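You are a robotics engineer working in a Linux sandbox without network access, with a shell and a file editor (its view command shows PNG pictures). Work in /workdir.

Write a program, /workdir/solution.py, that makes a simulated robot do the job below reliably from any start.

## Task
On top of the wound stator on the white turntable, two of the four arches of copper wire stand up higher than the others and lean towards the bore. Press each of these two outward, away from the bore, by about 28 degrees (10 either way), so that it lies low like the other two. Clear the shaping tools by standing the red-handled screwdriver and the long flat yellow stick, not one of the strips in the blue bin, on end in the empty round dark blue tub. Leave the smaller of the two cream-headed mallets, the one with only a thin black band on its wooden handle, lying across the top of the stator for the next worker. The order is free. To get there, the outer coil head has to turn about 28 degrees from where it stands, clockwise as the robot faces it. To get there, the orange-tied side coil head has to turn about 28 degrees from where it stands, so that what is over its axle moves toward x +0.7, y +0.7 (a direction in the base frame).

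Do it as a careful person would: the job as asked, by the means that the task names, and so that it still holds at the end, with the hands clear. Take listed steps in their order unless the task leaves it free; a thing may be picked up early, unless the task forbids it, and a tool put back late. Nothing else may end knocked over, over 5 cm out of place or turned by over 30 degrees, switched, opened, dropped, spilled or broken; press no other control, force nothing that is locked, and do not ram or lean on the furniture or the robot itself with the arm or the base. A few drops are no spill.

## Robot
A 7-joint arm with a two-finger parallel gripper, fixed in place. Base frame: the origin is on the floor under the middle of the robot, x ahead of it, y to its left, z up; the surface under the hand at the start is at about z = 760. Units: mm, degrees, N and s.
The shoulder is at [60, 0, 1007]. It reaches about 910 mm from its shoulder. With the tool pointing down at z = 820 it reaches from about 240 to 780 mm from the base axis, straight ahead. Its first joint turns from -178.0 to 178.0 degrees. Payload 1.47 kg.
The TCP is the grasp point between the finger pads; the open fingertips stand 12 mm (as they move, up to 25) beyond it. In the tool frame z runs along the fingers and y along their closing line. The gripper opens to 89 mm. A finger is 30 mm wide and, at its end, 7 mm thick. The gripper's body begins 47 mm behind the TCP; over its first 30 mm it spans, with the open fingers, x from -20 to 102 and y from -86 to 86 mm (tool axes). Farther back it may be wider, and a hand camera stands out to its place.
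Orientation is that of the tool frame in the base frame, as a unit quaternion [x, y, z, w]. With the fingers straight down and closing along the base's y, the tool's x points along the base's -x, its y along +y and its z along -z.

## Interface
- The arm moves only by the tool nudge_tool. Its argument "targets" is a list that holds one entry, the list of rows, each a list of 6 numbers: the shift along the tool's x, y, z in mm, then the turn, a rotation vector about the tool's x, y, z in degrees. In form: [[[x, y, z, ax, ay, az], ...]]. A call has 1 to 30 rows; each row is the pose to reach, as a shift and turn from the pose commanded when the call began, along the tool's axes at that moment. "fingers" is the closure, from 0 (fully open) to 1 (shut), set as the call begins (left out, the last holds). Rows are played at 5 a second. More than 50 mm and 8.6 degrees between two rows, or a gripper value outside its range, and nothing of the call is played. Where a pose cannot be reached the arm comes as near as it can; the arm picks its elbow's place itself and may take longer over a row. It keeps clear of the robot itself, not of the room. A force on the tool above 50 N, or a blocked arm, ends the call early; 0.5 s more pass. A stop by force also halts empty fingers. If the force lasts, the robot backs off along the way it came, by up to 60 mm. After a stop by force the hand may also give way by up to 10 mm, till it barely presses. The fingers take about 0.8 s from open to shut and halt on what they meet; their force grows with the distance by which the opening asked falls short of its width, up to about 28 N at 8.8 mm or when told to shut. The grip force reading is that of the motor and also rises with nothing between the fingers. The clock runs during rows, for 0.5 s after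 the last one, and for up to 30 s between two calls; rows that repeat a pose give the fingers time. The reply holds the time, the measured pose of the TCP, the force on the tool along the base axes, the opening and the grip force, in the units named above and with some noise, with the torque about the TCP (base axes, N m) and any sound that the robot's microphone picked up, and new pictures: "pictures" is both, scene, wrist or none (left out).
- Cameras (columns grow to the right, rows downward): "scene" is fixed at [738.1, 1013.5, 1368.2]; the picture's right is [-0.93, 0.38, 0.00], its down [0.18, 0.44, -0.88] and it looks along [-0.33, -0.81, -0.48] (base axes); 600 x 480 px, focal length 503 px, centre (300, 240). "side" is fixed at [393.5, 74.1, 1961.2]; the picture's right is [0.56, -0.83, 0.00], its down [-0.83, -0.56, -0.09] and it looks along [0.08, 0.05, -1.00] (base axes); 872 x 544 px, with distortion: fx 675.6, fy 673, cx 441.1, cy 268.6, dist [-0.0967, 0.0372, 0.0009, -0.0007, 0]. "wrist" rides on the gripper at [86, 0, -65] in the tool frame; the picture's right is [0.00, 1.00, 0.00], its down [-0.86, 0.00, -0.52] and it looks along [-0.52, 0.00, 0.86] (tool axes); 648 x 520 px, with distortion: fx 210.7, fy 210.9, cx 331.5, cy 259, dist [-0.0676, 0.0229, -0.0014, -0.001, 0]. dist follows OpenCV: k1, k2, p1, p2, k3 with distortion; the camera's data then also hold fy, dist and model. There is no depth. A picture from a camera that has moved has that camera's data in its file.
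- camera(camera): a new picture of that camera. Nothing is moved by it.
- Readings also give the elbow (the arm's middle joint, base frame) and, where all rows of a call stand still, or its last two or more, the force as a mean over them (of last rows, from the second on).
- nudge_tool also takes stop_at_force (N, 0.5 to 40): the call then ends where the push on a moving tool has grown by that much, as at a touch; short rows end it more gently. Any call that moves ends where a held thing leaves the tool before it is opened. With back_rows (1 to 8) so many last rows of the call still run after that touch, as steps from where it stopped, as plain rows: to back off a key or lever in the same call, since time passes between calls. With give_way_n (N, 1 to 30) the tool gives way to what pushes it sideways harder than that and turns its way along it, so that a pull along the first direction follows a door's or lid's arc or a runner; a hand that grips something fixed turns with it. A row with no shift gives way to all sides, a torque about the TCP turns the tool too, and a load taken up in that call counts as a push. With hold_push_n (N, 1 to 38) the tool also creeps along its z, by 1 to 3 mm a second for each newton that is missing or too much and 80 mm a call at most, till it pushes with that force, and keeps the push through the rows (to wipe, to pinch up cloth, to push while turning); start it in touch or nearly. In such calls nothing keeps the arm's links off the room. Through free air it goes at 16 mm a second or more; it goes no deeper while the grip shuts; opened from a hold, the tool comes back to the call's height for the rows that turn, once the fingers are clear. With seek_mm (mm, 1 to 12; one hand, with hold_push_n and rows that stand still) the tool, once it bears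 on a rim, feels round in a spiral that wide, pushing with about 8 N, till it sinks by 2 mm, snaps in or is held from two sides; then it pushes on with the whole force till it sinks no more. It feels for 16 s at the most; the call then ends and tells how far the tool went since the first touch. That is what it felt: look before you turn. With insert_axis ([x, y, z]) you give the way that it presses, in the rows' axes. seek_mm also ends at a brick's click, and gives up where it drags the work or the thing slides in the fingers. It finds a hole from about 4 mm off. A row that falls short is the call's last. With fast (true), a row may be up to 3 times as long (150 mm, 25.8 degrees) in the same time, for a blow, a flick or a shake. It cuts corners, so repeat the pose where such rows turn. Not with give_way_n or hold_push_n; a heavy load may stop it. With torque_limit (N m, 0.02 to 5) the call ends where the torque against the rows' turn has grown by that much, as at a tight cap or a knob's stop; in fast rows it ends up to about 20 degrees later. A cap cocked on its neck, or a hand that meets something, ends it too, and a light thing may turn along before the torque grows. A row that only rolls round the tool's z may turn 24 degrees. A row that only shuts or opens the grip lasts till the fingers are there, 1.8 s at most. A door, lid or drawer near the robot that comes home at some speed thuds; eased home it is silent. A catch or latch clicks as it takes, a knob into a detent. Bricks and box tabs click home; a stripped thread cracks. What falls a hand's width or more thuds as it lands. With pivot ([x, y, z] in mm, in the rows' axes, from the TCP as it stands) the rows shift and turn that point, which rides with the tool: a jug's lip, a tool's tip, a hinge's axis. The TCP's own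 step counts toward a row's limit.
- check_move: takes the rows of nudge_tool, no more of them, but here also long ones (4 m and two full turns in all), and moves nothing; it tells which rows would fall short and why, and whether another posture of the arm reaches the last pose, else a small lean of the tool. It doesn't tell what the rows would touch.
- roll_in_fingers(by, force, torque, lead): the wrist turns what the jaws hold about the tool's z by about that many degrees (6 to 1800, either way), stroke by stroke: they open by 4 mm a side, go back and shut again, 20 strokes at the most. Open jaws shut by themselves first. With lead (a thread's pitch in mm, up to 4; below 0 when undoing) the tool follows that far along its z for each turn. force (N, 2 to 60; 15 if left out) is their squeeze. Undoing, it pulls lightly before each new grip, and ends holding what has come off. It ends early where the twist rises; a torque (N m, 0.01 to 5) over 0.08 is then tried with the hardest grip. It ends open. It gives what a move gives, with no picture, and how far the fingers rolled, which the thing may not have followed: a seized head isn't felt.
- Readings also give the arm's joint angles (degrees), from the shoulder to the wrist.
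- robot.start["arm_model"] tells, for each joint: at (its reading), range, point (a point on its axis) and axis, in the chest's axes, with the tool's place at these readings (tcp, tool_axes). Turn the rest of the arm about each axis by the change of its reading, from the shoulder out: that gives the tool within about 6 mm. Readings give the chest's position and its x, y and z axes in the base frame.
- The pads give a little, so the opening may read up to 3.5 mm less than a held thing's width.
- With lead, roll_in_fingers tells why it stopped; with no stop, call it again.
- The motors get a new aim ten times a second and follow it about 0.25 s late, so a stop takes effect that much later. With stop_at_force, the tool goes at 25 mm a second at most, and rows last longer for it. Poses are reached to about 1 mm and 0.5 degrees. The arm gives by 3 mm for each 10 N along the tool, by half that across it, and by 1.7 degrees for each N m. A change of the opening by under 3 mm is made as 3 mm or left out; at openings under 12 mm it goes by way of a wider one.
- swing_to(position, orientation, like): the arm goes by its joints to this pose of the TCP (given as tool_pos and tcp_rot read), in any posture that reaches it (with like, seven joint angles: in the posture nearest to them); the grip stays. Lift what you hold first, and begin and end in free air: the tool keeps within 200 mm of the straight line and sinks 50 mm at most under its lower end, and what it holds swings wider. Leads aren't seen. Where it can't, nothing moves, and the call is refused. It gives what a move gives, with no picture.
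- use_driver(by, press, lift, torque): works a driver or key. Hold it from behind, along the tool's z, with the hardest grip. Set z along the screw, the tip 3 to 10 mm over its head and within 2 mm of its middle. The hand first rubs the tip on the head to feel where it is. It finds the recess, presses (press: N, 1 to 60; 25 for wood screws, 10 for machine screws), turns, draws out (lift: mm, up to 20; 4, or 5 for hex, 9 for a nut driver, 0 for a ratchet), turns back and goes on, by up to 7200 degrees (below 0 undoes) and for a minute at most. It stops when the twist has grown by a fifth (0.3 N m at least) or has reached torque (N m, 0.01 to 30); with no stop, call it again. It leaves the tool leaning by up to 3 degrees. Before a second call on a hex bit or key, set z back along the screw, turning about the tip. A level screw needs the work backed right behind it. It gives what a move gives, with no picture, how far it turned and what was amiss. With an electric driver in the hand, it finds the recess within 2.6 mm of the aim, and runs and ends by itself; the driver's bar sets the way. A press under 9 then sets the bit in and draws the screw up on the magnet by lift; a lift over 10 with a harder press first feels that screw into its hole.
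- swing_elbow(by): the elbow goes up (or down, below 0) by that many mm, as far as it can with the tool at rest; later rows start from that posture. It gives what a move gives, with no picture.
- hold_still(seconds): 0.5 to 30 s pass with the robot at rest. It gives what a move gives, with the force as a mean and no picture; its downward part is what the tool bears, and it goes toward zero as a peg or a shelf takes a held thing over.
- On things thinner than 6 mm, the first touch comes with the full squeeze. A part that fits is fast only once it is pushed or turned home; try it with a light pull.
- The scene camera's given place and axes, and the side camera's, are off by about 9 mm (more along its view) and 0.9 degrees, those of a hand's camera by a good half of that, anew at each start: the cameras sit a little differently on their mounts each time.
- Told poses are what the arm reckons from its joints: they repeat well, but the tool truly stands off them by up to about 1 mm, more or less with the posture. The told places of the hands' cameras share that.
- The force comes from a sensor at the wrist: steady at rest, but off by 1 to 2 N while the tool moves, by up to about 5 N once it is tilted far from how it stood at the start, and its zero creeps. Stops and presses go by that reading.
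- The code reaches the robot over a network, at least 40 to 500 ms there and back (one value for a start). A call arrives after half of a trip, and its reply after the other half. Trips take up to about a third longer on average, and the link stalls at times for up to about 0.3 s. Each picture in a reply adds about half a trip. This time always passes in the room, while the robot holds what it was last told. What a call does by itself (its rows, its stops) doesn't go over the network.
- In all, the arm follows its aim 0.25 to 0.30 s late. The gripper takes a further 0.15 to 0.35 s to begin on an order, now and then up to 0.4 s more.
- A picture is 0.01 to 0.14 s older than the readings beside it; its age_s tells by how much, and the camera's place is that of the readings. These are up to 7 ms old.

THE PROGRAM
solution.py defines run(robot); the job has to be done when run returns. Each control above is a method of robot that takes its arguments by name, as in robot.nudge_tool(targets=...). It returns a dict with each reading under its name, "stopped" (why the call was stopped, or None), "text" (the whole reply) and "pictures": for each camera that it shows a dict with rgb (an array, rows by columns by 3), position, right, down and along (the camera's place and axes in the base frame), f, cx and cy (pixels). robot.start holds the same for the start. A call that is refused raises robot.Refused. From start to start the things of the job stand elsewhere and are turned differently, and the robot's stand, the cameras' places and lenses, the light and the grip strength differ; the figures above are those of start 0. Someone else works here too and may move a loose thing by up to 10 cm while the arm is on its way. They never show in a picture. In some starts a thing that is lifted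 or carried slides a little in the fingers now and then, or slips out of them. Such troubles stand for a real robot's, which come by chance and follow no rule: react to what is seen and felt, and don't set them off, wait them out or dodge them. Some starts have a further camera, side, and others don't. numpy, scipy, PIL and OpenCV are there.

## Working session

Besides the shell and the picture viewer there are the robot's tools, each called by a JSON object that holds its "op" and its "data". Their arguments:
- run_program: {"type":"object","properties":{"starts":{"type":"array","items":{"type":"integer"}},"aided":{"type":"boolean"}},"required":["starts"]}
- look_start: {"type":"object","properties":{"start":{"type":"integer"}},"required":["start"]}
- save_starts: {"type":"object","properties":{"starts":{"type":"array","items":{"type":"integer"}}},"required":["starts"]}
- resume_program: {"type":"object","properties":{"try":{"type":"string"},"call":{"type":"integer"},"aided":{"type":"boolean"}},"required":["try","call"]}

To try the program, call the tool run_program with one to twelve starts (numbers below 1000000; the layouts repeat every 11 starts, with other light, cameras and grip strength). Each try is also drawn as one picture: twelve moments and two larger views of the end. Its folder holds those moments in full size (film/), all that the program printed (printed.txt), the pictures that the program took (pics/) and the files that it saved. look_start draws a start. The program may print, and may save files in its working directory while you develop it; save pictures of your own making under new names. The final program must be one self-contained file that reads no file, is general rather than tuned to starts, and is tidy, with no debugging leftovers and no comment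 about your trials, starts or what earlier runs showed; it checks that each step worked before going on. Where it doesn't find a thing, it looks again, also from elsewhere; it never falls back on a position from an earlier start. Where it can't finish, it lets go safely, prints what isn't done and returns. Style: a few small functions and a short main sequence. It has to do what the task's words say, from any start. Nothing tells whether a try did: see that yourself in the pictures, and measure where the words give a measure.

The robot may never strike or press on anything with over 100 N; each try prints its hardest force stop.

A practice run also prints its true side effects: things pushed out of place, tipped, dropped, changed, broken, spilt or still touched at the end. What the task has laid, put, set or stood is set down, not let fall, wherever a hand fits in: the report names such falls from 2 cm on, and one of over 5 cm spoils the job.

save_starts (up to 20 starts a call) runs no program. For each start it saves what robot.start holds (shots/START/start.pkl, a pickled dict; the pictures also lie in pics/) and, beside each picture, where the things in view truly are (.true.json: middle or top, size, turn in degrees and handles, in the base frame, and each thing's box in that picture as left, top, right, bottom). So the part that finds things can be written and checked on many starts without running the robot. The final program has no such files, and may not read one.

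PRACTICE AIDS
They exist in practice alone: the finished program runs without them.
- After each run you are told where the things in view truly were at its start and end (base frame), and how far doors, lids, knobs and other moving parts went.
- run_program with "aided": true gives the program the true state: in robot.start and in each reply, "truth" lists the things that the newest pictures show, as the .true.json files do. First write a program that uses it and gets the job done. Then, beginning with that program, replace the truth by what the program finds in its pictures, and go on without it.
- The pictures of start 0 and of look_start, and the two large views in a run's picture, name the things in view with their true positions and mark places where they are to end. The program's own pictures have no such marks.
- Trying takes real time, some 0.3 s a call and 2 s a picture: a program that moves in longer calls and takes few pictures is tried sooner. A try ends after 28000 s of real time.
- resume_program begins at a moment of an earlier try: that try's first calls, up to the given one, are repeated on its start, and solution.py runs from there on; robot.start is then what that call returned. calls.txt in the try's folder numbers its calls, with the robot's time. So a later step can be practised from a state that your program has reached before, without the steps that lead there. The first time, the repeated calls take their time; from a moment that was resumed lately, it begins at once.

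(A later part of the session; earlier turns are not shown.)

```bash
cd /workdir; cut -c1-220 runs/012_start2/log.txt
```

```text
24.5 spot_in [[#4 #5 #6] stator [470.0, 148.0, 968.0] 130] -> Spot([469.7, 144.9, 968.0] yaw 0 sl 0.0 s 0.69) 
43.9 spot_in [[#7 #8 #9 #10 #11] stator [469.7, 144.9, 968.0] 40] -> Spot([469.8, 146.2, 968.0] yaw 0 sl 0.0 s 0.67) 
43.9 raised_side [[263.0, 573.0, 760.0]..[725.0, -347.0, 798.0] [469.8, 146.2, 968.0]] -> 13.1 
64.1 crest_height [ 142.1 58] -> 1000.0 | p [424.0, 182.1, 1000.0] F [0.2, 0.0, 0.9] w 0.0
66.8 leave_crest [ 142.1] -> None | p [429.0, 178.2, 1042.1] F [-0.1, -0.2, -0.3] w 0.0
73.0 crest_height [ -37.9 50] -> 1014.0 | p [508.7, 116.7, 1014.0] F [0.4, 0.1, 0.8] w 0.0
89.3 leave_crest [ -37.9] -> None | p [522.4, 104.6, 1037.7] F [0.1, 0.1, 0.2] w 0.0
95.6 crest_height [ 52.1 44] -> 1016.7 | p [497.0, 181.3, 1016.7] F [-0.5, -0.1, 1.1] w 0.0
112.0 leave_crest [ 52.1] -> None | p [509.4, 197.1, 1035.3] F [-0.3, 0.2, 0.1] w 0.0
118.4 crest_height [ 52.1 58 52.1] -> 1002.4 | p [505.5, 191.6, 1002.4] F [-0.4, 0.0, 0.8] w 0.0
121.0 leave_crest [ 52.1] -> None | p [501.9, 187.4, 1041.4] F [-0.1, -0.1, 0.1] w 0.0
128.8 crest_height [ -37.9 58 52.1] -> 997.9 | p [515.8, 112.1, 997.9] F [-0.4, 0.6, 1.1] w 0.0
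132.3 leave_crest [ -37.9] -> None | p [510.6, 114.2, 1042.2] F [0.1, -0.1, 0.2] w 0.0
132.3 press_coil_heads [] -> None | p [510.6, 114.2, 1042.2] F [0.1, -0.1, 0.2] w 0.0
144.4 spot_in [[#12 #13 #14] tub [432.0, 358.0, 845.0] 130] -> Spot([432.0, 358.8, 845.0] yaw 0 sl 0.0 s 0.64) 
144.4 standing [[#12 #13 #14] [432.0, 358.8, 845.0] screwdriver] -> None 
144.4 standing [[#12 #13 #14] [432.0, 358.8, 845.0] stick] -> None 
144.4 tools_in_tub [] -> [] 
157.2 spot_in [[#15 #16 #17] screwdriver [290.0, 396.0, 772.0] 130] -> Spot([291.5, 399.7, 773.0] yaw 66 sl -5.0 s 0.94) 
157.2 plan_standing [ screwdriver] -> [foot-43 Grasp((68, 1, np.int64(-10)) [61, 32, 0, 102, -1, 55, -4])] 
166.7   glance [#18] Spot([291.4, 401.0, 773.0] yaw 65 sl -5.0 s 0.91) off 1.3
172.9 land [ 784.3 4] -> None | p [320.8, 464.4, 787.8] F [0.0, -0.3, 1.0] w 27.7
179.9 pick_up [ screwdriver Grasp((68, 1, np.int64(-10)) [61, 32, 0, 102, -1, 55, -4])] -> Pose([321, 464, 790] g10 az-115 camz-0.2) | p [321.1, 464.5, 854.3] F [-0.1, 0.2, -0.5] w 6.5
187.2 !! swing Pose([439, 359, 1037] g87 az0 camz1.0) [71.8, 26.9, 0.0, 124.2, 75.0, -78.5, -21.9] from [61.4, 3.1, 6.9, 144.9, 55.7, -42.8, -17.4] Refused('it found no way there; nothing moved')
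188.7 !! swing Pose([439, 358, 1086] g89 az1 camz1.0) [71.8, 21.6, 0.0, 122.7, 75.0, -78.5, -21.9] from [60.5, -6.5, 7.9, 142.9, 56.3, -42.6, -18.0] Refused('it found no way there; nothing moved')
195.5   glance [#19] Spot([431.0, 357.8, 845.0] yaw 0 sl 0.0 s 0.00) off 1.4
207.4 spot_in [[#20 #21 #22] tub [432.0, 358.8, 845.0] 130] -> Spot([431.0, 358.6, 845.0] yaw 0 sl 0.0 s 0.61) 
207.4 standing [[#20 #21 #22] [431.0, 358.6, 845.0] screwdriver] -> None 
207.4 standing [[#20 #21 #22] [431.0, 358.6, 845.0] stick] -> None 
207.4 tools_in_tub [] -> [] 
213.0 !! swing Pose([430, 359, 986] g85 az-0 camz1.0) [71.9, 33.0, 0.0, 124.5, 75.1, -78.5, -21.8] from [50.5, -1.0, 10.3, 149.1, 49.2, -40.6, -12.4] Refused('it found no way there; nothing moved')
214.3 !! swing Pose([438, 358, 1037] g87 az0 camz1.0) [71.9, 26.8, 0.0, 124.4, 75.1, -78.5, -21.8] from [50.1, -6.2, 10.5, 148.5, 49.1, -40.4, -12.4] Refused('it found no way there; nothing moved')
219.6   glance [#23] Spot([430.0, 357.6, 845.0] yaw 0 sl 0.0 s 0.00) off 1.4
230.8 spot_in [[#24 #25 #26] tub [431.0, 358.6, 845.0] 130] -> Spot([431.0, 358.4, 845.0] yaw 0 sl 0.0 s 0.58) 
230.8 standing [[#24 #25 #26] [431.0, 358.4, 845.0] screwdriver] -> None 
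230.8 standing [[#24 #25 #26] [431.0, 358.4, 845.0] stick] -> None 
230.8 tools_in_tub [] -> [] 
236.7 !! swing Pose([430, 358, 986] g85 az-0 camz1.0) [71.9, 33.0, 0.0, 124.5, 75.0, -78.5, -21.8] from [58.8, -1.1, 1.9, 149.1, 49.1, -40.7, -12.1] Refused('it found no way there; nothing moved')
238.0 !! swing Pose([438, 358, 1037] g87 az0 camz1.0) [71.9, 26.8, 0.0, 124.4, 75.0, -78.5, -21.8] from [58.3, -6.4, 2.3, 148.5, 48.9, -40.5, -12.0] Refused('it found no way there; nothing moved')
244.0   glance [#27] Spot([430.0, 357.4, 845.0] yaw 0 sl 0.0 s 0.00) off 1.4
255.8 spot_in [[#28 #29 #30] tub [431.0, 358.4, 845.0] 130] -> Spot([431.2, 358.6, 845.0] yaw 0 sl 0.0 s 0.60) 
255.8 standing [[#28 #29 #30] [431.2, 358.6, 845.0] screwdriver] -> None 
255.8 standing [[#28 #29 #30] [431.2, 358.6, 845.0] stick] -> None 
255.8 tools_in_tub [] -> [] 
255.8 !! carry_over_tub [ screwdriver foot-43 Pose([321, 464, 790] g10 az-115 camz-0.2)] Trouble('the tub cannot be reached') | p [450.7, 316.8, 1059.6] F [-0.2, 0.2, 0.1] w 6.5
255.8 !! stand_tool [ screwdriver] Trouble('the tub cannot be reached') | p [450.7, 316.8, 1059.6] F [-0.2, 0.2, 0.1] w 6.5
268.1 let_go [] -> None | p [321.4, 464.3, 790.4] F [0.2, 0.1, 0.6] w 28.1
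271.4 back_off [] -> None | p [321.2, 464.3, 899.3] F [0.2, -0.5, 0.2] w 28.1
281.7 spot_in [[#31 #32 #33] tub [431.2, 358.6, 845.0] 130] -> Spot([431.8, 359.3, 845.0] yaw 0 sl 0.0 s 0.63) 
281.7 standing [[#31 #32 #33] [431.8, 359.3, 845.0] screwdriver] -> None 
281.7 standing [[#31 #32 #33] [431.8, 359.3, 845.0] stick] -> None 
281.7 tools_in_tub [] -> [] 
291.2 spot_in [[#34 #35 #36] screwdriver [291.5, 399.7, 773.0] 130] -> Spot([293.1, 399.5, 774.6] yaw 65 sl -5.1 s 0.94) 
291.2 plan_standing [ screwdriver] -> [foot-43 Grasp((68, 1, np.int64(0)) [60, 27, 0, 114, 0, 39, -5])] 
300.4   glance [#37] Spot([293.7, 401.5, 774.6] yaw 65 sl -5.1 s 0.93) off 2.1
306.6 land [ 782.0 4] -> None | p [321.8, 461.5, 785.7] F [0.0, -0.5, 1.3] w 27.7
313.3 pick_up [ screwdriver Grasp((68, 1, np.int64(0)) [60, 27, 0, 114, 0, 39, -5])] -> Pose([321, 462, 788] g0 az-57 camz-0.0) | p [321.3, 461.2, 852.8] F [-0.1, -0.3, 0.1] w 6.5
322.9   glance [#38] Spot([430.8, 358.3, 845.0] yaw 0 sl 0.0 s 0.00) off 1.4
335.1 spot_in [[#39 #40 #41] tub [431.8, 359.3, 845.0] 130] -> Spot([431.4, 358.8, 845.0] yaw 0 sl 0.0 s 0.56) 
335.1 standing [[#39 #40 #41] [431.4, 358.8, 845.0] screwdriver] -> None 
335.1 standing [[#39 #40 #41] [431.4, 358.8, 845.0] stick] -> None 
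335.1 tools_in_tub [] -> [] 
345.6   glance [#42] Spot([430.4, 357.8, 845.0] yaw 0 sl 0.0 s 0.00) off 1.4
356.9 spot_in [[#43 #44 #45] tub [431.4, 358.8, 845.0] 130] -> Spot([431.6, 358.5, 845.0] yaw 0 sl 0.0 s 0.58) 
356.9 standing [[#43 #44 #45] [431.6, 358.5, 845.0] screwdriver] -> None 
356.9 standing [[#43 #44 #45] [431.6, 358.5, 845.0] stick] -> None 
356.9 tools_in_tub [] -> [] 
365.3   glance [#46] Spot([430.6, 357.5, 845.0] yaw 0 sl 0.0 s 0.00) off 1.4
377.4 spot_in [[#47 #48 #49] tub [431.6, 358.5, 845.0] 130] -> Spot([431.2, 358.4, 845.0] yaw 0 sl 0.0 s 0.60) 
377.4 standing [[#47 #48 #49] [431.2, 358.4, 845.0] screwdriver] -> None 
377.4 standing [[#47 #48 #49] [431.2, 358.4, 845.0] stick] -> None 
377.4 tools_in_tub [] -> [] 
377.4 !! carry_over_tub [ screwdriver foot-43 Pose([321, 462, 788] g0 az-57 camz-0.0)] Trouble('the tub cannot be reached') | p [451.1, 317.2, 1059.8] F [-0.1, 0.0, 0.4] w 6.5
377.4 !! stand_tool [ screwdriver] Trouble('the tub cannot be reached') | p [451.1, 317.2, 1059.8] F [-0.1, 0.0, 0.4] w 6.5
390.3 let_go [] -> None | p [322.0, 461.6, 787.1] F [-0.1, 0.4, 1.2] w 28.1
392.9 back_off [] -> None | p [322.0, 462.1, 897.6] F [0.1, -0.2, 0.6] w 28.1
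404.4 spot_in [[#50 #51 #52] tub [431.2, 358.4, 845.0] 130] -> Spot([431.6, 359.0, 845.0] yaw 0 sl 0.0 s 0.62) 
404.4 standing [[#50 #51 #52] [431.6, 359.0, 845.0] screwdriver] -> None 
404.4 standing [[#50 #51 #52] [431.6, 359.0, 845.0] stick] -> None 
404.4 tools_in_tub [] -> [] 
413.6 spot_in [[#53 #54 #55] screwdriver [293.1, 399.5, 774.6] 130] -> Spot([294.7, 398.2, 774.1] yaw 66 sl -5.0 s 0.94) 
413.6 plan_standing [ screwdriver] -> [foot-43 Grasp((68, 1, np.int64(-30)) [61, 52, 0, 69, -2, 89, -4])] 
423.9   glance [#56] Spot([294.6, 400.5, 774.1] yaw 65 sl -5.0 s 0.91) off 2.3
430.2 land [ 786.6 4] -> None | p [326.9, 469.3, 789.6] F [0.0, -0.2, 1.7] w 28.1
436.9 pick_up [ screwdriver Grasp((68, 1, np.int64(-30)) [61, 52, 0, 69, -2, 89, -4])] -> Pose([327, 469, 792] g30 az-114 camz-0.5) | p [327.1, 469.1, 856.7] F [0.3, -0.1, 0.2] w 6.5
447.3   glance [#57] Spot([430.6, 358.0, 845.0] yaw 0 sl 0.0 s 0.00) off 1.4
456.6 spot_in [[#58 #59 #60] tub [431.6, 359.0, 845.0] 130] -> Spot([431.0, 358.4, 845.0] yaw 0 sl 0.0 s 0.60) 
456.6 standing [[#58 #59 #60] [431.0, 358.4, 845.0] screwdriver] -> None 
456.6 standing [[#58 #59 #60] [431.0, 358.4, 845.0] stick] -> None 
456.6 tools_in_tub [] -> [] 
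462.7   glance [#61] Spot([430.0, 357.4, 845.0] yaw 0 sl 0.0 s 0.00) off 1.4
471.8 spot_in [[#62 #63 #64] tub [431.0, 358.4, 845.0] 130] -> Spot([431.0, 358.3, 845.0] yaw 0 sl 0.0 s 0.60) 
471.8 standing [[#62 #63 #64] [431.0, 358.3, 845.0] screwdriver] -> None 
471.8 standing [[#62 #63 #64] [431.0, 358.3, 845.0] stick] -> None 
471.8 tools_in_tub [] -> [] 
478.6   glance [#65] Spot([430.0, 357.3, 845.0] yaw 0 sl 0.0 s 0.00) off 1.4
489.4 spot_in [[#66 #67 #68] tub [431.0, 358.3, 845.0] 130] -> Spot([430.8, 358.4, 845.0] yaw 0 sl 0.0 s 0.61) 
489.4 standing [[#66 #67 #68] [430.8, 358.4, 845.0] screwdriver] -> None 
489.4 standing [[#66 #67 #68] [430.8, 358.4, 845.0] stick] -> None 
489.4 tools_in_tub [] -> [] 
489.4 !! carry_over_tub [ screwdriver foot-43 Pose([327, 469, 792] g30 az-114 camz-0.5)] Trouble('the tub cannot be reached') | p [451.1, 316.3, 1059.4] F [0.2, 0.3, 0.2] w 6.5
489.4 !! stand_tool [ screwdriver] Trouble('the tub cannot be reached') | p [451.1, 316.3, 1059.4] F [0.2, 0.3, 0.2] w 6.5
502.1 let_go [] -> None | p [327.3, 469.1, 789.5] F [0.3, -0.2, 0.8] w 28.1
504.7 back_off [] -> None | p [326.5, 469.4, 900.1] F [0.3, 0.1, 0.6] w 28.1
516.7 spot_in [[#69 #70 #71] tub [430.8, 358.4, 845.0] 130] -> Spot([431.8, 359.0, 845.0] yaw 0 sl 0.0 s 0.63) 
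516.7 standing [[#69 #70 #71] [431.8, 359.0, 845.0] screwdriver] -> None 
516.7 standing [[#69 #70 #71] [431.8, 359.0, 845.0] stick] -> None 
516.7 tools_in_tub [] -> [] 
526.1 spot_in [[#72 #73 #74] screwdriver [294.7, 398.2, 774.1] 130] -> Spot([296.0, 397.6, 772.7] yaw 66 sl -4.6 s 0.94) 
526.1 plan_standing [ screwdriver] -> [foot-43 Grasp((68, 1, np.int64(-20)) [61, 41, 0, 87, -2, 72, -4])] 
536.0   glance [#75] Spot([295.6, 398.8, 772.7] yaw 65 sl -4.6 s 0.91) off 1.3
542.1 land [ 785.8 4] -> None | p [326.7, 465.7, 789.0] F [0.0, -0.6, 1.3] w 28.1
548.9 pick_up [ screwdriver Grasp((68, 1, np.int64(-20)) [61, 41, 0, 87, -2, 72, -4])] -> Pose([326, 466, 791] g20 az-114 camz-0.3) | p [326.6, 465.6, 856.2] F [0.2, -0.2, -0.3] w 6.5
555.8 !! swing Pose([443, 349, 1090] g86 az45 camz1.0) [39.1, -2.0, 0.0, 154.8, -6.6, -58.7, 1.9] from [42.8, -12.9, 1.6, 152.2, -7.6, -23.9, 2.2] Refused('it found no way there; nothing moved')
562.5   glance [#76] Spot([430.8, 358.0, 845.0] yaw 0 sl 0.0 s 0.00) off 1.4
573.8 spot_in [[#77 #78 #79] tub [431.8, 359.0, 845.0] 130] -> Spot([431.5, 358.5, 845.0] yaw 0 sl 0.0 s 0.59) 
573.8 standing [[#77 #78 #79] [431.5, 358.5, 845.0] screwdriver] -> None 
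573.8 standing [[#77 #78 #79] [431.5, 358.5, 845.0] stick] -> None 
573.8 tools_in_tub [] -> [] 
582.5   glance [#80] Spot([430.5, 357.5, 845.0] yaw 0 sl 0.0 s 0.00) off 1.4
593.9 spot_in [[#81 #82 #83] tub [431.5, 358.5, 845.0] 130] -> Spot([431.2, 358.8, 845.0] yaw 0 sl 0.0 s 0.57) 
593.9 standing [[#81 #82 #83] [431.2, 358.8, 845.0] screwdriver] -> None 
593.9 standing [[#81 #82 #83] [431.2, 358.8, 845.0] stick] -> None 
593.9 tools_in_tub [] -> [] 
603.0   glance [#84] Spot([430.2, 357.8, 845.0] yaw 0 sl 0.0 s 0.00) off 1.4
614.3 spot_in [[#85 #86 #87] tub [431.2, 358.8, 845.0] 130] -> Spot([430.9, 358.9, 845.0] yaw 0 sl 0.0 s 0.59) 
614.3 standing [[#85 #86 #87] [430.9, 358.9, 845.0] screwdriver] -> None 
614.3 standing [[#85 #86 #87] [430.9, 358.9, 845.0] stick] -> None 
614.3 tools_in_tub [] -> [] 
614.3 !! carry_over_tub [ screwdriver foot-43 Pose([326, 466, 791] g20 az-114 camz-0.3)] Trouble('the tub cannot be reached') | p [450.1, 317.9, 1059.6] F [0.4, 0.0, 0.0] w 6.5
614.3 !! stand_tool [ screwdriver] Trouble('the tub cannot be reached') | p [450.1, 317.9, 1059.6] F [0.4, 0.0, 0.0] w 6.5
627.4 let_go [] -> None | p [326.0, 465.8, 789.8] F [0.6, -0.3, 0.5] w 28.1
630.0 back_off [] -> None | p [325.6, 466.3, 899.8] F [0.0, -0.5, 0.5] w 28.1
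641.6 spot_in [[#88 #89 #90] tub [430.9, 358.9, 845.0] 130] -> Spot([431.6, 359.0, 845.0] yaw 0 sl 0.0 s 0.64) 
641.6 standing [[#88 #89 #90] [431.6, 359.0, 845.0] screwdriver] -> None 
641.6 standing [[#88 #89 #90] [431.6, 359.0, 845.0] stick] -> None 
641.6 tools_in_tub [] -> [] 
656.6 spot_in [[#91 #92 #93] stick [485.5, 539.5, 767.0] 130] -> Spot([487.1, 537.9, 769.3] yaw 95 sl 5.1 s 0.95) 
656.6 plan_standing [ stick] -> [foot72.5 Grasp((-40, 1, np.float64(10.0)) [47, 44, 0, 86, 11, 44, -56])] 
664.5   glance [#94] Spot([487.5, 537.7, 769.3] yaw 95 sl 5.1 s 0.99) off 0.5
670.9 land [ 784.3 4] -> None | p [491.4, 494.8, 786.9] F [-0.3, -0.7, 1.2] w 39.9
677.6 pick_up [ stick Grasp((-40, 1, np.float64(10.0)) [47, 44, 0, 86, 11, 44, -56])] -> Pose([491, 495, 790] g10 az95 camz0.2) | p [491.1, 494.6, 854.3] F [0.5, -0.5, 0.6] w 18.6
688.0   glance [#95] Spot([430.6, 358.0, 845.0] yaw 0 sl 0.0 s 0.00) off 1.4
700.4 spot_in [[#96 #97 #98] tub [431.6, 359.0, 845.0] 130] -> Spot([431.2, 359.0, 845.0] yaw 0 sl 0.0 s 0.33) 
725.9 spot_in [[#103 #104 #105] tub [432.0, 358.0, 845.0] 130] -> Spot([431.3, 359.1, 845.0] yaw 0 sl 0.0 s 0.34) 
732.9 spot_in [[#106 #107 #108] tub [656.0, 482.0, 845.0] 130] -> Spot([673.2, 504.5, 845.0] yaw 0 sl 0.0 s 0.01) 
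766.5 spot_in [[#114 #115 #116] tub [484.0, 394.0, 845.0] 130] -> Spot([430.3, 357.7, 845.0] yaw 0 sl 0.0 s 0.15) 
766.5 !! tools_in_tub [] Trouble('the dark blue tub is not to be seen') | p [503.7, 351.9, 1060.0] F [0.2, -0.1, 0.6] w 18.6
766.5 !! carry_over_tub [ stick foot72.5 Pose([491, 495, 790] g10 az95 camz0.2)] Trouble('the dark blue tub is not to be seen') | p [503.7, 351.9, 1060.0] F [0.2, -0.1, 0.6] w 18.6
766.5 !! stand_tool [ stick] Trouble('the dark blue tub is not to be seen') | p [503.7, 351.9, 1060.0] F [0.2, -0.1, 0.6] w 18.6
776.7 let_go [] -> None | p [491.5, 494.7, 789.8] F [0.1, -0.7, 1.1] w 40.3
779.2 back_off [] -> None | p [491.3, 495.2, 900.3] F [0.0, -0.9, 0.8] w 40.3
791.0 spot_in [[#117 #118 #119] tub [484.0, 394.0, 845.0] 130] -> Spot([431.9, 358.9, 845.0] yaw 0 sl 0.0 s 0.70) 
791.0 standing [[#117 #118 #119] [431.9, 358.9, 845.0] screwdriver] -> None 
791.0 standing [[#117 #118 #119] [431.9, 358.9, 845.0] stick] -> None 
791.0 tools_in_tub [] -> [] 
801.6 spot_in [[#120 #121 #122] stick [487.1, 537.9, 769.3] 130] -> Spot([488.1, 537.9, 769.1] yaw 95 sl 4.9 s 0.95) 
801.6 plan_standing [ stick] -> [foot72.5 Grasp((-40, -1, np.float64(0.0)) [49, 49, 0, 75, 0, 56, 134])] 
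813.2   glance [#123] Spot([486.5, 536.8, 769.1] yaw 97 sl 4.9 s 0.42) off 2.0
819.7 land [ 782.0 4] -> None | p [492.1, 497.6, 784.5] F [0.5, -0.6, 1.5] w 40.7
826.2 pick_up [ stick Grasp((-40, -1, np.float64(0.0)) [49, 49, 0, 75, 0, 56, 134])] -> Pose([492, 498, 786] g0 az48 camz-0.0) | p [491.7, 497.6, 851.5] F [0.6, -0.4, 0.7] w 18.6
834.5   glance [#124] Spot([432.8, 357.3, 845.0] yaw 0 sl 0.0 s 0.00) off 1.8
845.0 spot_in [[#125 #126 #127] tub [431.9, 358.9, 845.0] 130] -> Spot([431.7, 358.7, 845.0] yaw 0 sl 0.0 s 0.46) 
845.0 standing [[#125 #126 #127] [431.7, 358.7, 845.0] screwdriver] -> None 
845.0 standing [[#125 #126 #127] [431.7, 358.7, 845.0] stick] -> [440.0, 327.0, 764.0, 8.0]..[461.0, 334.0, 907.0, 8.0] 
845.0 tools_in_tub [] -> [stick] 
855.7   glance [#128] Spot([431.9, 357.3, 845.0] yaw 0 sl 0.0 s 0.00) off 1.4
866.4 spot_in [[#129 #130 #131] tub [431.7, 358.7, 845.0] 130] -> Spot([431.2, 359.2, 845.0] yaw 0 sl 0.0 s 0.44) 
866.4 standing [[#129 #130 #131] [431.2, 359.2, 845.0] screwdriver] -> None 
866.4 standing [[#129 #130 #131] [431.2, 359.2, 845.0] stick] -> [431.0, 319.0, 764.0, 8.0]..[459.0, 333.0, 906.0, 8.0] 
866.4 tools_in_tub [] -> [stick] 
876.2   glance [#132] Spot([433.1, 357.7, 845.0] yaw 0 sl 0.0 s 0.00) off 2.3
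887.5 spot_in [[#133 #134 #135] tub [431.2, 359.2, 845.0] 130] -> Spot([431.5, 358.8, 845.0] yaw 0 sl 0.0 s 0.45) 
887.5 standing [[#133 #134 #135] [431.5, 358.8, 845.0] screwdriver] -> None 
887.5 standing [[#133 #134 #135] [431.5, 358.8, 845.0] stick] -> [439.0, 327.0, 764.0, 8.0]..[447.0, 327.0, 909.0, 8.0] 
887.5 tools_in_tub [] -> [stick] 
887.5 !! carry_over_tub [ stick foot72.5 Pose([492, 498, 786] g0 az48 camz-0.0)] Trouble('the tub cannot be reached') | p [451.5, 318.1, 1060.0] F [0.6, -0.6, 0.5] w 18.6
887.5 !! stand_tool [ stick] Trouble('the tub cannot be reached') | p [451.5, 318.1, 1060.0] F [0.6, -0.6, 0.5] w 18.6
902.0 let_go [] -> None | p [491.7, 497.5, 786.8] F [0.2, -0.6, 0.7] w 40.3
904.6 back_off [] -> None | p [491.9, 497.4, 896.7] F [0.7, -0.9, 0.6] w 40.3
919.3 spot_in [[#136 #137 #138] tub [431.5, 358.8, 845.0] 130] -> Spot([431.7, 358.7, 845.0] yaw 0 sl 0.0 s 0.64) 
919.3 standing [[#136 #137 #138] [431.7, 358.7, 845.0] screwdriver] -> None 
919.3 standing [[#136 #137 #138] [431.7, 358.7, 845.0] stick] -> None 
919.3 tools_in_tub [] -> [] 
929.8 spot_in [[#139 #140 #141] stick [488.1, 537.9, 769.1] 130] -> Spot([488.9, 538.8, 770.0] yaw 96 sl 5.3 s 0.95) 
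929.8 plan_standing [ stick] -> [foot72.5 Grasp((-40, 1, np.float64(20.0)) [45, 41, 0, 94, 27, 35, -71])] 
937.9   glance [#142] Spot([489.3, 539.2, 770.0] yaw 95 sl 5.3 s 0.99) off 0.5
944.2 land [ 785.8 4] -> None | p [493.5, 492.0, 788.4] F [0.0, -0.8, 1.2] w 40.7
950.9 pick_up [ stick Grasp((-40, 1, np.float64(20.0)) [45, 41, 0, 94, 27, 35, -71])] -> Pose([494, 492, 790] g20 az95 camz0.3) | p [493.4, 492.5, 855.3] F [-0.2, -0.9, 0.5] w 18.6
959.1   glance [#143] Spot([432.2, 360.6, 845.0] yaw 0 sl 0.0 s 0.92) off 2.0
959.1 carry_over_tub [ stick foot72.5 Pose([494, 492, 790] g20 az95 camz0.3)] -> [Pose([453, 371, 884] g68 az30 camz-0.9) [0.9, 0.5, 0.0]] | p [445.3, 366.8, 993.3] F [0.7, -0.7, 0.0] w 18.6
967.3 land [ 883.7 12] -> None | p [445.7, 366.9, 883.9] F [0.6, -0.3, 1.3] w 18.6
973.9 let_go [] -> None | p [452.6, 371.1, 884.0] F [0.4, -0.7, 0.5] w 40.3
992.5 spot_in [[#144 #145 #146] tub [431.7, 358.7, 845.0] 130] -> Spot([432.1, 358.8, 845.0] yaw 0 sl 0.0 s 0.58) 
992.5 standing [[#144 #145 #146] [432.1, 358.8, 845.0] screwdriver] -> None 
992.5 standing [[#144 #145 #146] [432.1, 358.8, 845.0] stick] -> [464.0, 375.0, 764.0, 8.0]..[478.0, 389.0, 908.0, 8.0] 
992.5 tools_in_tub [] -> [stick] 
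992.5 stand_tool [ stick] -> None | p [452.0, 317.1, 1059.6] F [0.0, -0.6, 0.7] w 88.9
1003.8 spot_in [[#147 #148 #149] stator [469.8, 146.2, 968.0] 130] -> Spot([473.0, 147.0, 968.0] yaw 0 sl 0.0 s 0.80) 
1003.8 spot_in [[#147 #148 #149] mallet [473.0, 147.0, 968.0] 60] -> Spot([226.2, 359.6, 895.7] yaw 113 sl 7.3 s 0.09) 
1003.8 mallet_on_stator [] -> False 
1018.8 spot_in [[#150 #151 #152] mallet [-87.0, -737.0, 778.0] 130] -> Spot([-84.7, -897.1, 751.0] yaw 167 sl 21.9 s 0.21) 
1050.2 spot_in [[#157 #158 #159] mallet [525.0, -53.0, 778.0] 130] -> Spot([519.3, -56.8, 780.4] yaw -155 sl -5.8 s 0.86) 
1050.2 !! lay_mallet [] Trouble('the hand has no room to take the mallet') | p [509.4, -95.9, 1059.7] F [0.5, -0.6, 0.5] w 88.9
1055.3 let_go [] -> None | p [509.4, -95.9, 1059.7] F [0.7, -0.5, 0.5] w 88.9
1056.6 back_off [] -> None | p [509.4, -95.8, 1080.1] F [0.7, -0.4, 0.7] w 88.9
1065.5 spot_in [[#160 #161 #162] stator [473.0, 147.0, 968.0] 130] -> Spot([473.0, 147.1, 968.0] yaw 0 sl 0.0 s 0.81) 
1065.5 spot_in [[#160 #161 #162] mallet [473.0, 147.1, 968.0] 60] -> Spot([291.3, 322.0, 977.3] yaw 71 sl -18.2 s 0.12) 
1065.5 mallet_on_stator [] -> False 
1074.0 spot_in [[#163 #164 #165] mallet [519.3, -56.8, 780.4] 130] -> Spot([519.3, -56.9, 779.5] yaw -155 sl -5.8 s 0.85) 
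1074.0 !! lay_mallet [] Trouble('the hand has no room to take the mallet') | p [503.6, -99.7, 1060.0] F [0.3, -0.9, 0.6] w 88.9
1078.2 let_go [] -> None | p [503.6, -99.7, 1060.0] F [0.4, -0.7, 0.5] w 88.9
1079.6 back_off [] -> None | p [503.1, -99.5, 1080.1] F [0.4, -1.0, 0.7] w 88.9
1088.8 spot_in [[#166 #167 #168] stator [473.0, 147.1, 968.0] 130] -> Spot([473.1, 147.1, 968.0] yaw 0 sl 0.0 s 0.81) 
1088.8 spot_in [[#166 #167 #168] mallet [473.1, 147.1, 968.0] 60] -> Spot([288.4, 362.8, 967.2] yaw 82 sl -42.3 s 0.12) 
1088.8 mallet_on_stator [] -> False 
1097.5 spot_in [[#169 #170 #171] mallet [519.3, -56.9, 779.5] 130] -> Spot([519.3, -56.8, 779.7] yaw -155 sl -5.9 s 0.86) 
1097.5 !! lay_mallet [] Trouble('the hand has no room to take the mallet') | p [503.3, -99.6, 1059.5] F [0.4, -0.6, 0.5] w 88.9
1101.8 let_go [] -> None | p [503.3, -99.6, 1059.5] F [0.7, -0.6, 0.8] w 88.9
1103.1 back_off [] -> None | p [502.9, -99.3, 1080.6] F [0.5, -0.5, 0.6] w 88.9
1112.4 spot_in [[#172 #173 #174] stator [473.1, 147.1, 968.0] 130] -> Spot([473.2, 147.1, 968.0] yaw 0 sl 0.0 s 0.81) 
1112.4 spot_in [[#172 #173 #174] mallet [473.2, 147.1, 968.0] 60] -> Spot([294.6, 381.4, 967.2] yaw -73 sl 13.1 s 0.21) 
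1112.4 mallet_on_stator [] -> False 
1121.0 spot_in [[#175 #176 #177] mallet [519.3, -56.8, 779.7] 130] -> Spot([518.9, -57.1, 779.6] yaw -155 sl -6.2 s 0.84) 
1121.0 !! lay_mallet [] Trouble('the hand has no room to take the mallet') | p [503.5, -99.3, 1060.2] F [0.6, -0.7, 0.6] w 88.9
1125.5 let_go [] -> None | p [503.5, -99.3, 1060.2] F [0.5, -0.6, 0.8] w 88.9
1126.9 back_off [] -> None | p [503.6, -99.3, 1079.5] F [0.8, -1.0, 0.7] w 88.9
1126.9 cpu 132 fix [-0.2  4.4  1.1 -0.4 -0.5  0.1]
```

```bash
cd /workdir && wc -l dev/*.py && cat dev/p0_head.py dev/p1_arm2.py
```

```text
    59 dev/base.py
    83 dev/cal0.py
   903 dev/clean.py
    26 dev/e1.py
    64 dev/e10.py
    29 dev/e2.py
    26 dev/e3.py
    29 dev/e4.py
    33 dev/e5.py
    89 dev/e6.py
   104 dev/e7.py
    72 dev/e7h.py
    88 dev/e8.py
    53 dev/e9.py
    17 dev/hand.py
    80 dev/p0_head.py
   152 dev/p1_arm.py
    97 dev/p1_arm2.py
   236 dev/p2_eye.py
   167 dev/p3_room.py
   323 dev/p4_job.py
    65 dev/p9_log.py
     6 dev/shots.py
    35 dev/st0.py
    19 dev/t_2.py
    40 dev/t_arch.py
    19 dev/t_col.py
    26 dev/t_eye.py
    18 dev/t_ik.py
    40 dev/t_sg.py
    16 dev/t_shape.py
    16 dev/t_v.py
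  3030 total
"""Press the stator's two raised coil heads down, stand the shaping tools in the tub, lay the mallet on top.

Everything is found with the wrist camera. Lengths are in mm and angles in degrees, in the robot's base frame.
"""
import itertools
from collections import namedtuple

import cv2
import numpy as np
from scipy.optimize import least_squares, minimize
from scipy.spatial.transform import Rotation

UP = np.array([0.0, 0.0, 1.0])
FLAT = np.array([1.0, 1.0, 0.0])

OPENING = 89.0
FINGERTIP = 24.0
LENS_AT = np.array([86.0, 0.0, -65.0])
LENS_ALONG = np.array([-0.518, 0.0, 0.855])

BENCH = 760.0
TUB_FLOOR, TUB_RIM = BENCH + 4, BENCH + 85
TUB_RADIUS, TUB_MOUTH, TUB_TAPER = 49.5, 47.0, 6.5
COILS, LOW_CREST, HIGH_CREST = BENCH + 208, BENCH + 216, BENCH + 233

Pose = namedtuple("Pose", "p R")


class Trouble(Exception):
    """A step did not go as it should."""


# ---------------------------------------------------------------- geometry

def unit(v):
    return np.asarray(v, float) / np.linalg.norm(v)


def heading(angle):
    angle = np.radians(angle)
    return np.stack([np.cos(angle), np.sin(angle), np.zeros_like(angle)], -1)


def bearing(v):
    return np.degrees(np.arctan2(v[..., 1], v[..., 0]))


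def spread(v):
    """The horizontal length of vectors."""
    return np.hypot(v[..., 0], v[..., 1])


def wrap(angle):
    return (angle + 180) % 360 - 180


def turn(axis, angle):
    return Rotation.from_rotvec(np.asarray(axis) * angle, degrees=True).as_matrix()


def level(point, z):
    return np.array([point[0], point[1], z])


def raised(pose, by):
    return Pose(pose.p + UP * by, pose.R)


def tilted(toward, tilt):
    """Tool axes with the camera on the side `toward` and the fingers swung that way from straight down."""
    down = np.column_stack([toward, np.cross(-UP, toward), -UP])
    return turn(down[:, 1], tilt) @ down


def grid(centre, half, step):
    """A level square of points round a centre."""
    x, y = np.meshgrid(*[np.arange(-half, half + step / 2, step)] * 2)
    return centre + np.dstack([x, y, np.zeros_like(x)])


# ---------------------------------------------------------------- the arm

class Arm:
    """Moves in base coordinates, and keeps the newest readings."""

    def __init__(self, robot):
        self.robot = robot
        self.model = {key: np.array(value, float) for key, value in robot.start["arm_model"].items()}
        self.chest = np.array(robot.start["chest position"], float)
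        self.read(robot.start)

    def read(self, reply):
        self.reply = reply
        self.p = np.array(reply["tool_pos"], float)
        self.R = Rotation.from_quat(reply["tcp_rot"]).as_matrix()
        self.joints = np.array(reply["joint angles"], float)
        self.width = reply["gripper_width"]
        return bool(reply["stopped"])

    def play(self, shifts, **options):
        """Plays shifts from the commanded pose; True if the call was stopped early."""
        rows = np.hstack([np.array(shifts) @ self.R, np.zeros((len(shifts), 3))])
        return self.read(self.robot.nudge_tool(targets=[rows.tolist()], **options))

    def slide(self, shift, step=15.0, **options):
        """Goes straight, by about `step` a row, and settles; True if stopped on the way."""
        count = int(np.clip(np.ceil(np.linalg.norm(shift) / step), 1, 29))
        return self.play(np.outer(np.minimum(np.arange(1, count + 2) / count, 1), shift), **options)

    def touch(self, lowest, expected=np.inf, step=2.0):
        """Lowers the tool till it meets something; True if it does. An unexpected touch is felt for again."""
        for _ in range(3):
            if not self.slide(UP * (lowest - self.p[2]), step, stop_at_force=3.0):
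                return False
            if abs(self.p[2] - expected) < 2.5:
                break
            expected = self.p[2]
        return True

    def land(self, z, slack):
        """Lowers the tool onto a support that is due at height z."""
        if self.touch(z + slack + 3, step=5.0):
            raise Trouble("something is in the way")
        if not self.touch(z - slack - 3, z, step=1.5):
            raise Trouble("no support is felt")

    def grip(self, width):
        self.play(np.zeros((5, 3)), fingers=float(np.clip(1 - width / OPENING, 0, 1)))

    def swing(self, pose, joints):
        quaternion = Rotation.from_matrix(pose.R).as_quat()
        if self.read(self.robot.swing_to(position=pose.p.tolist(), orientation=quaternion.tolist(),
                                         like=joints.tolist())):
            raise Trouble("the arm was stopped on its way")

    def chain(self, joints):
        """The tool's pose, and a point and the axis of each joint, at these joint angles."""
        model, R, t = self.model, np.eye(3), self.chest
        turns = Rotation.from_rotvec(model["axis"] * (joints - model["at"])[:, None], degrees=True).as_matrix()
        points, axes = [], []
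        for point, axis, step in zip(model["point"], model["axis"], turns):
            points.append(R @ point + t)
            axes.append(R @ axis)
            R, t = R @ step, R @ (point - step @ point) + t
        return Pose(R @ model["tcp"] + t, R @ model["tool_axes"].T), np.array(points), np.array(axes)

    def solve(self, pose, seed):
        """Joint angles near `seed` for a pose, or None. With no orientation asked, the wrist stays as it is."""
        joints, free = np.array(seed, float), [0, 1, 3] if pose.R is None else [0, 1, 3, 4, 5, 6]
        for _ in range(40):
            now, points, axes = self.chain(joints)
            twist = [] if pose.R is None else Rotation.from_matrix(pose.R @ now.R.T).as_rotvec()
            error = np.r_[(pose.p - now.p) / 300, twist]
            if np.linalg.norm(error) < 2e-3:
                return wrap(joints)
            J = np.hstack([np.cross(axes, now.p - points) / 300, axes]).T[:len(free), free]
            change = np.degrees(J.T @ np.linalg.solve(J @ J.T + 1e-3 * np.eye(len(free)), error))
            joints[free] += change * min(1, 25 / np.abs(change).max())
        return None

    def margin(self, joints):
        """How far the nearest joint is from its limit, or the elbow from folded or stretched."""
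        if joints is None:
            return -np.inf
        low, high = self.model["range"].T
        return min((joints - low).min(), (high - joints).min(), 172 - joints[3], joints[3] - 20, joints[1] + 62)

    def posture(self, pose):
        """The most comfortable joint angles for a pose, with the elbow on top, or None."""
        base = bearing(pose.p - 250 * pose.R[:, 2])
        roll = wrap(base - bearing(pose.R[:, 0] + pose.R[:, 2] * pose.R[2, 0]))
        wrists = (0, 60), (70, 60), (-70, 60), (0, -40)
        found = [self.solve(pose, [base, 0, 0, 100, side, bend, wrap(roll - side / 2)]) for side, bend in wrists]
        return max((joints for joints in found if self.margin(joints) > 5), default=None,
                   key=lambda joints: min(self.margin(joints), 30) - abs(joints[4]) / 10)
```

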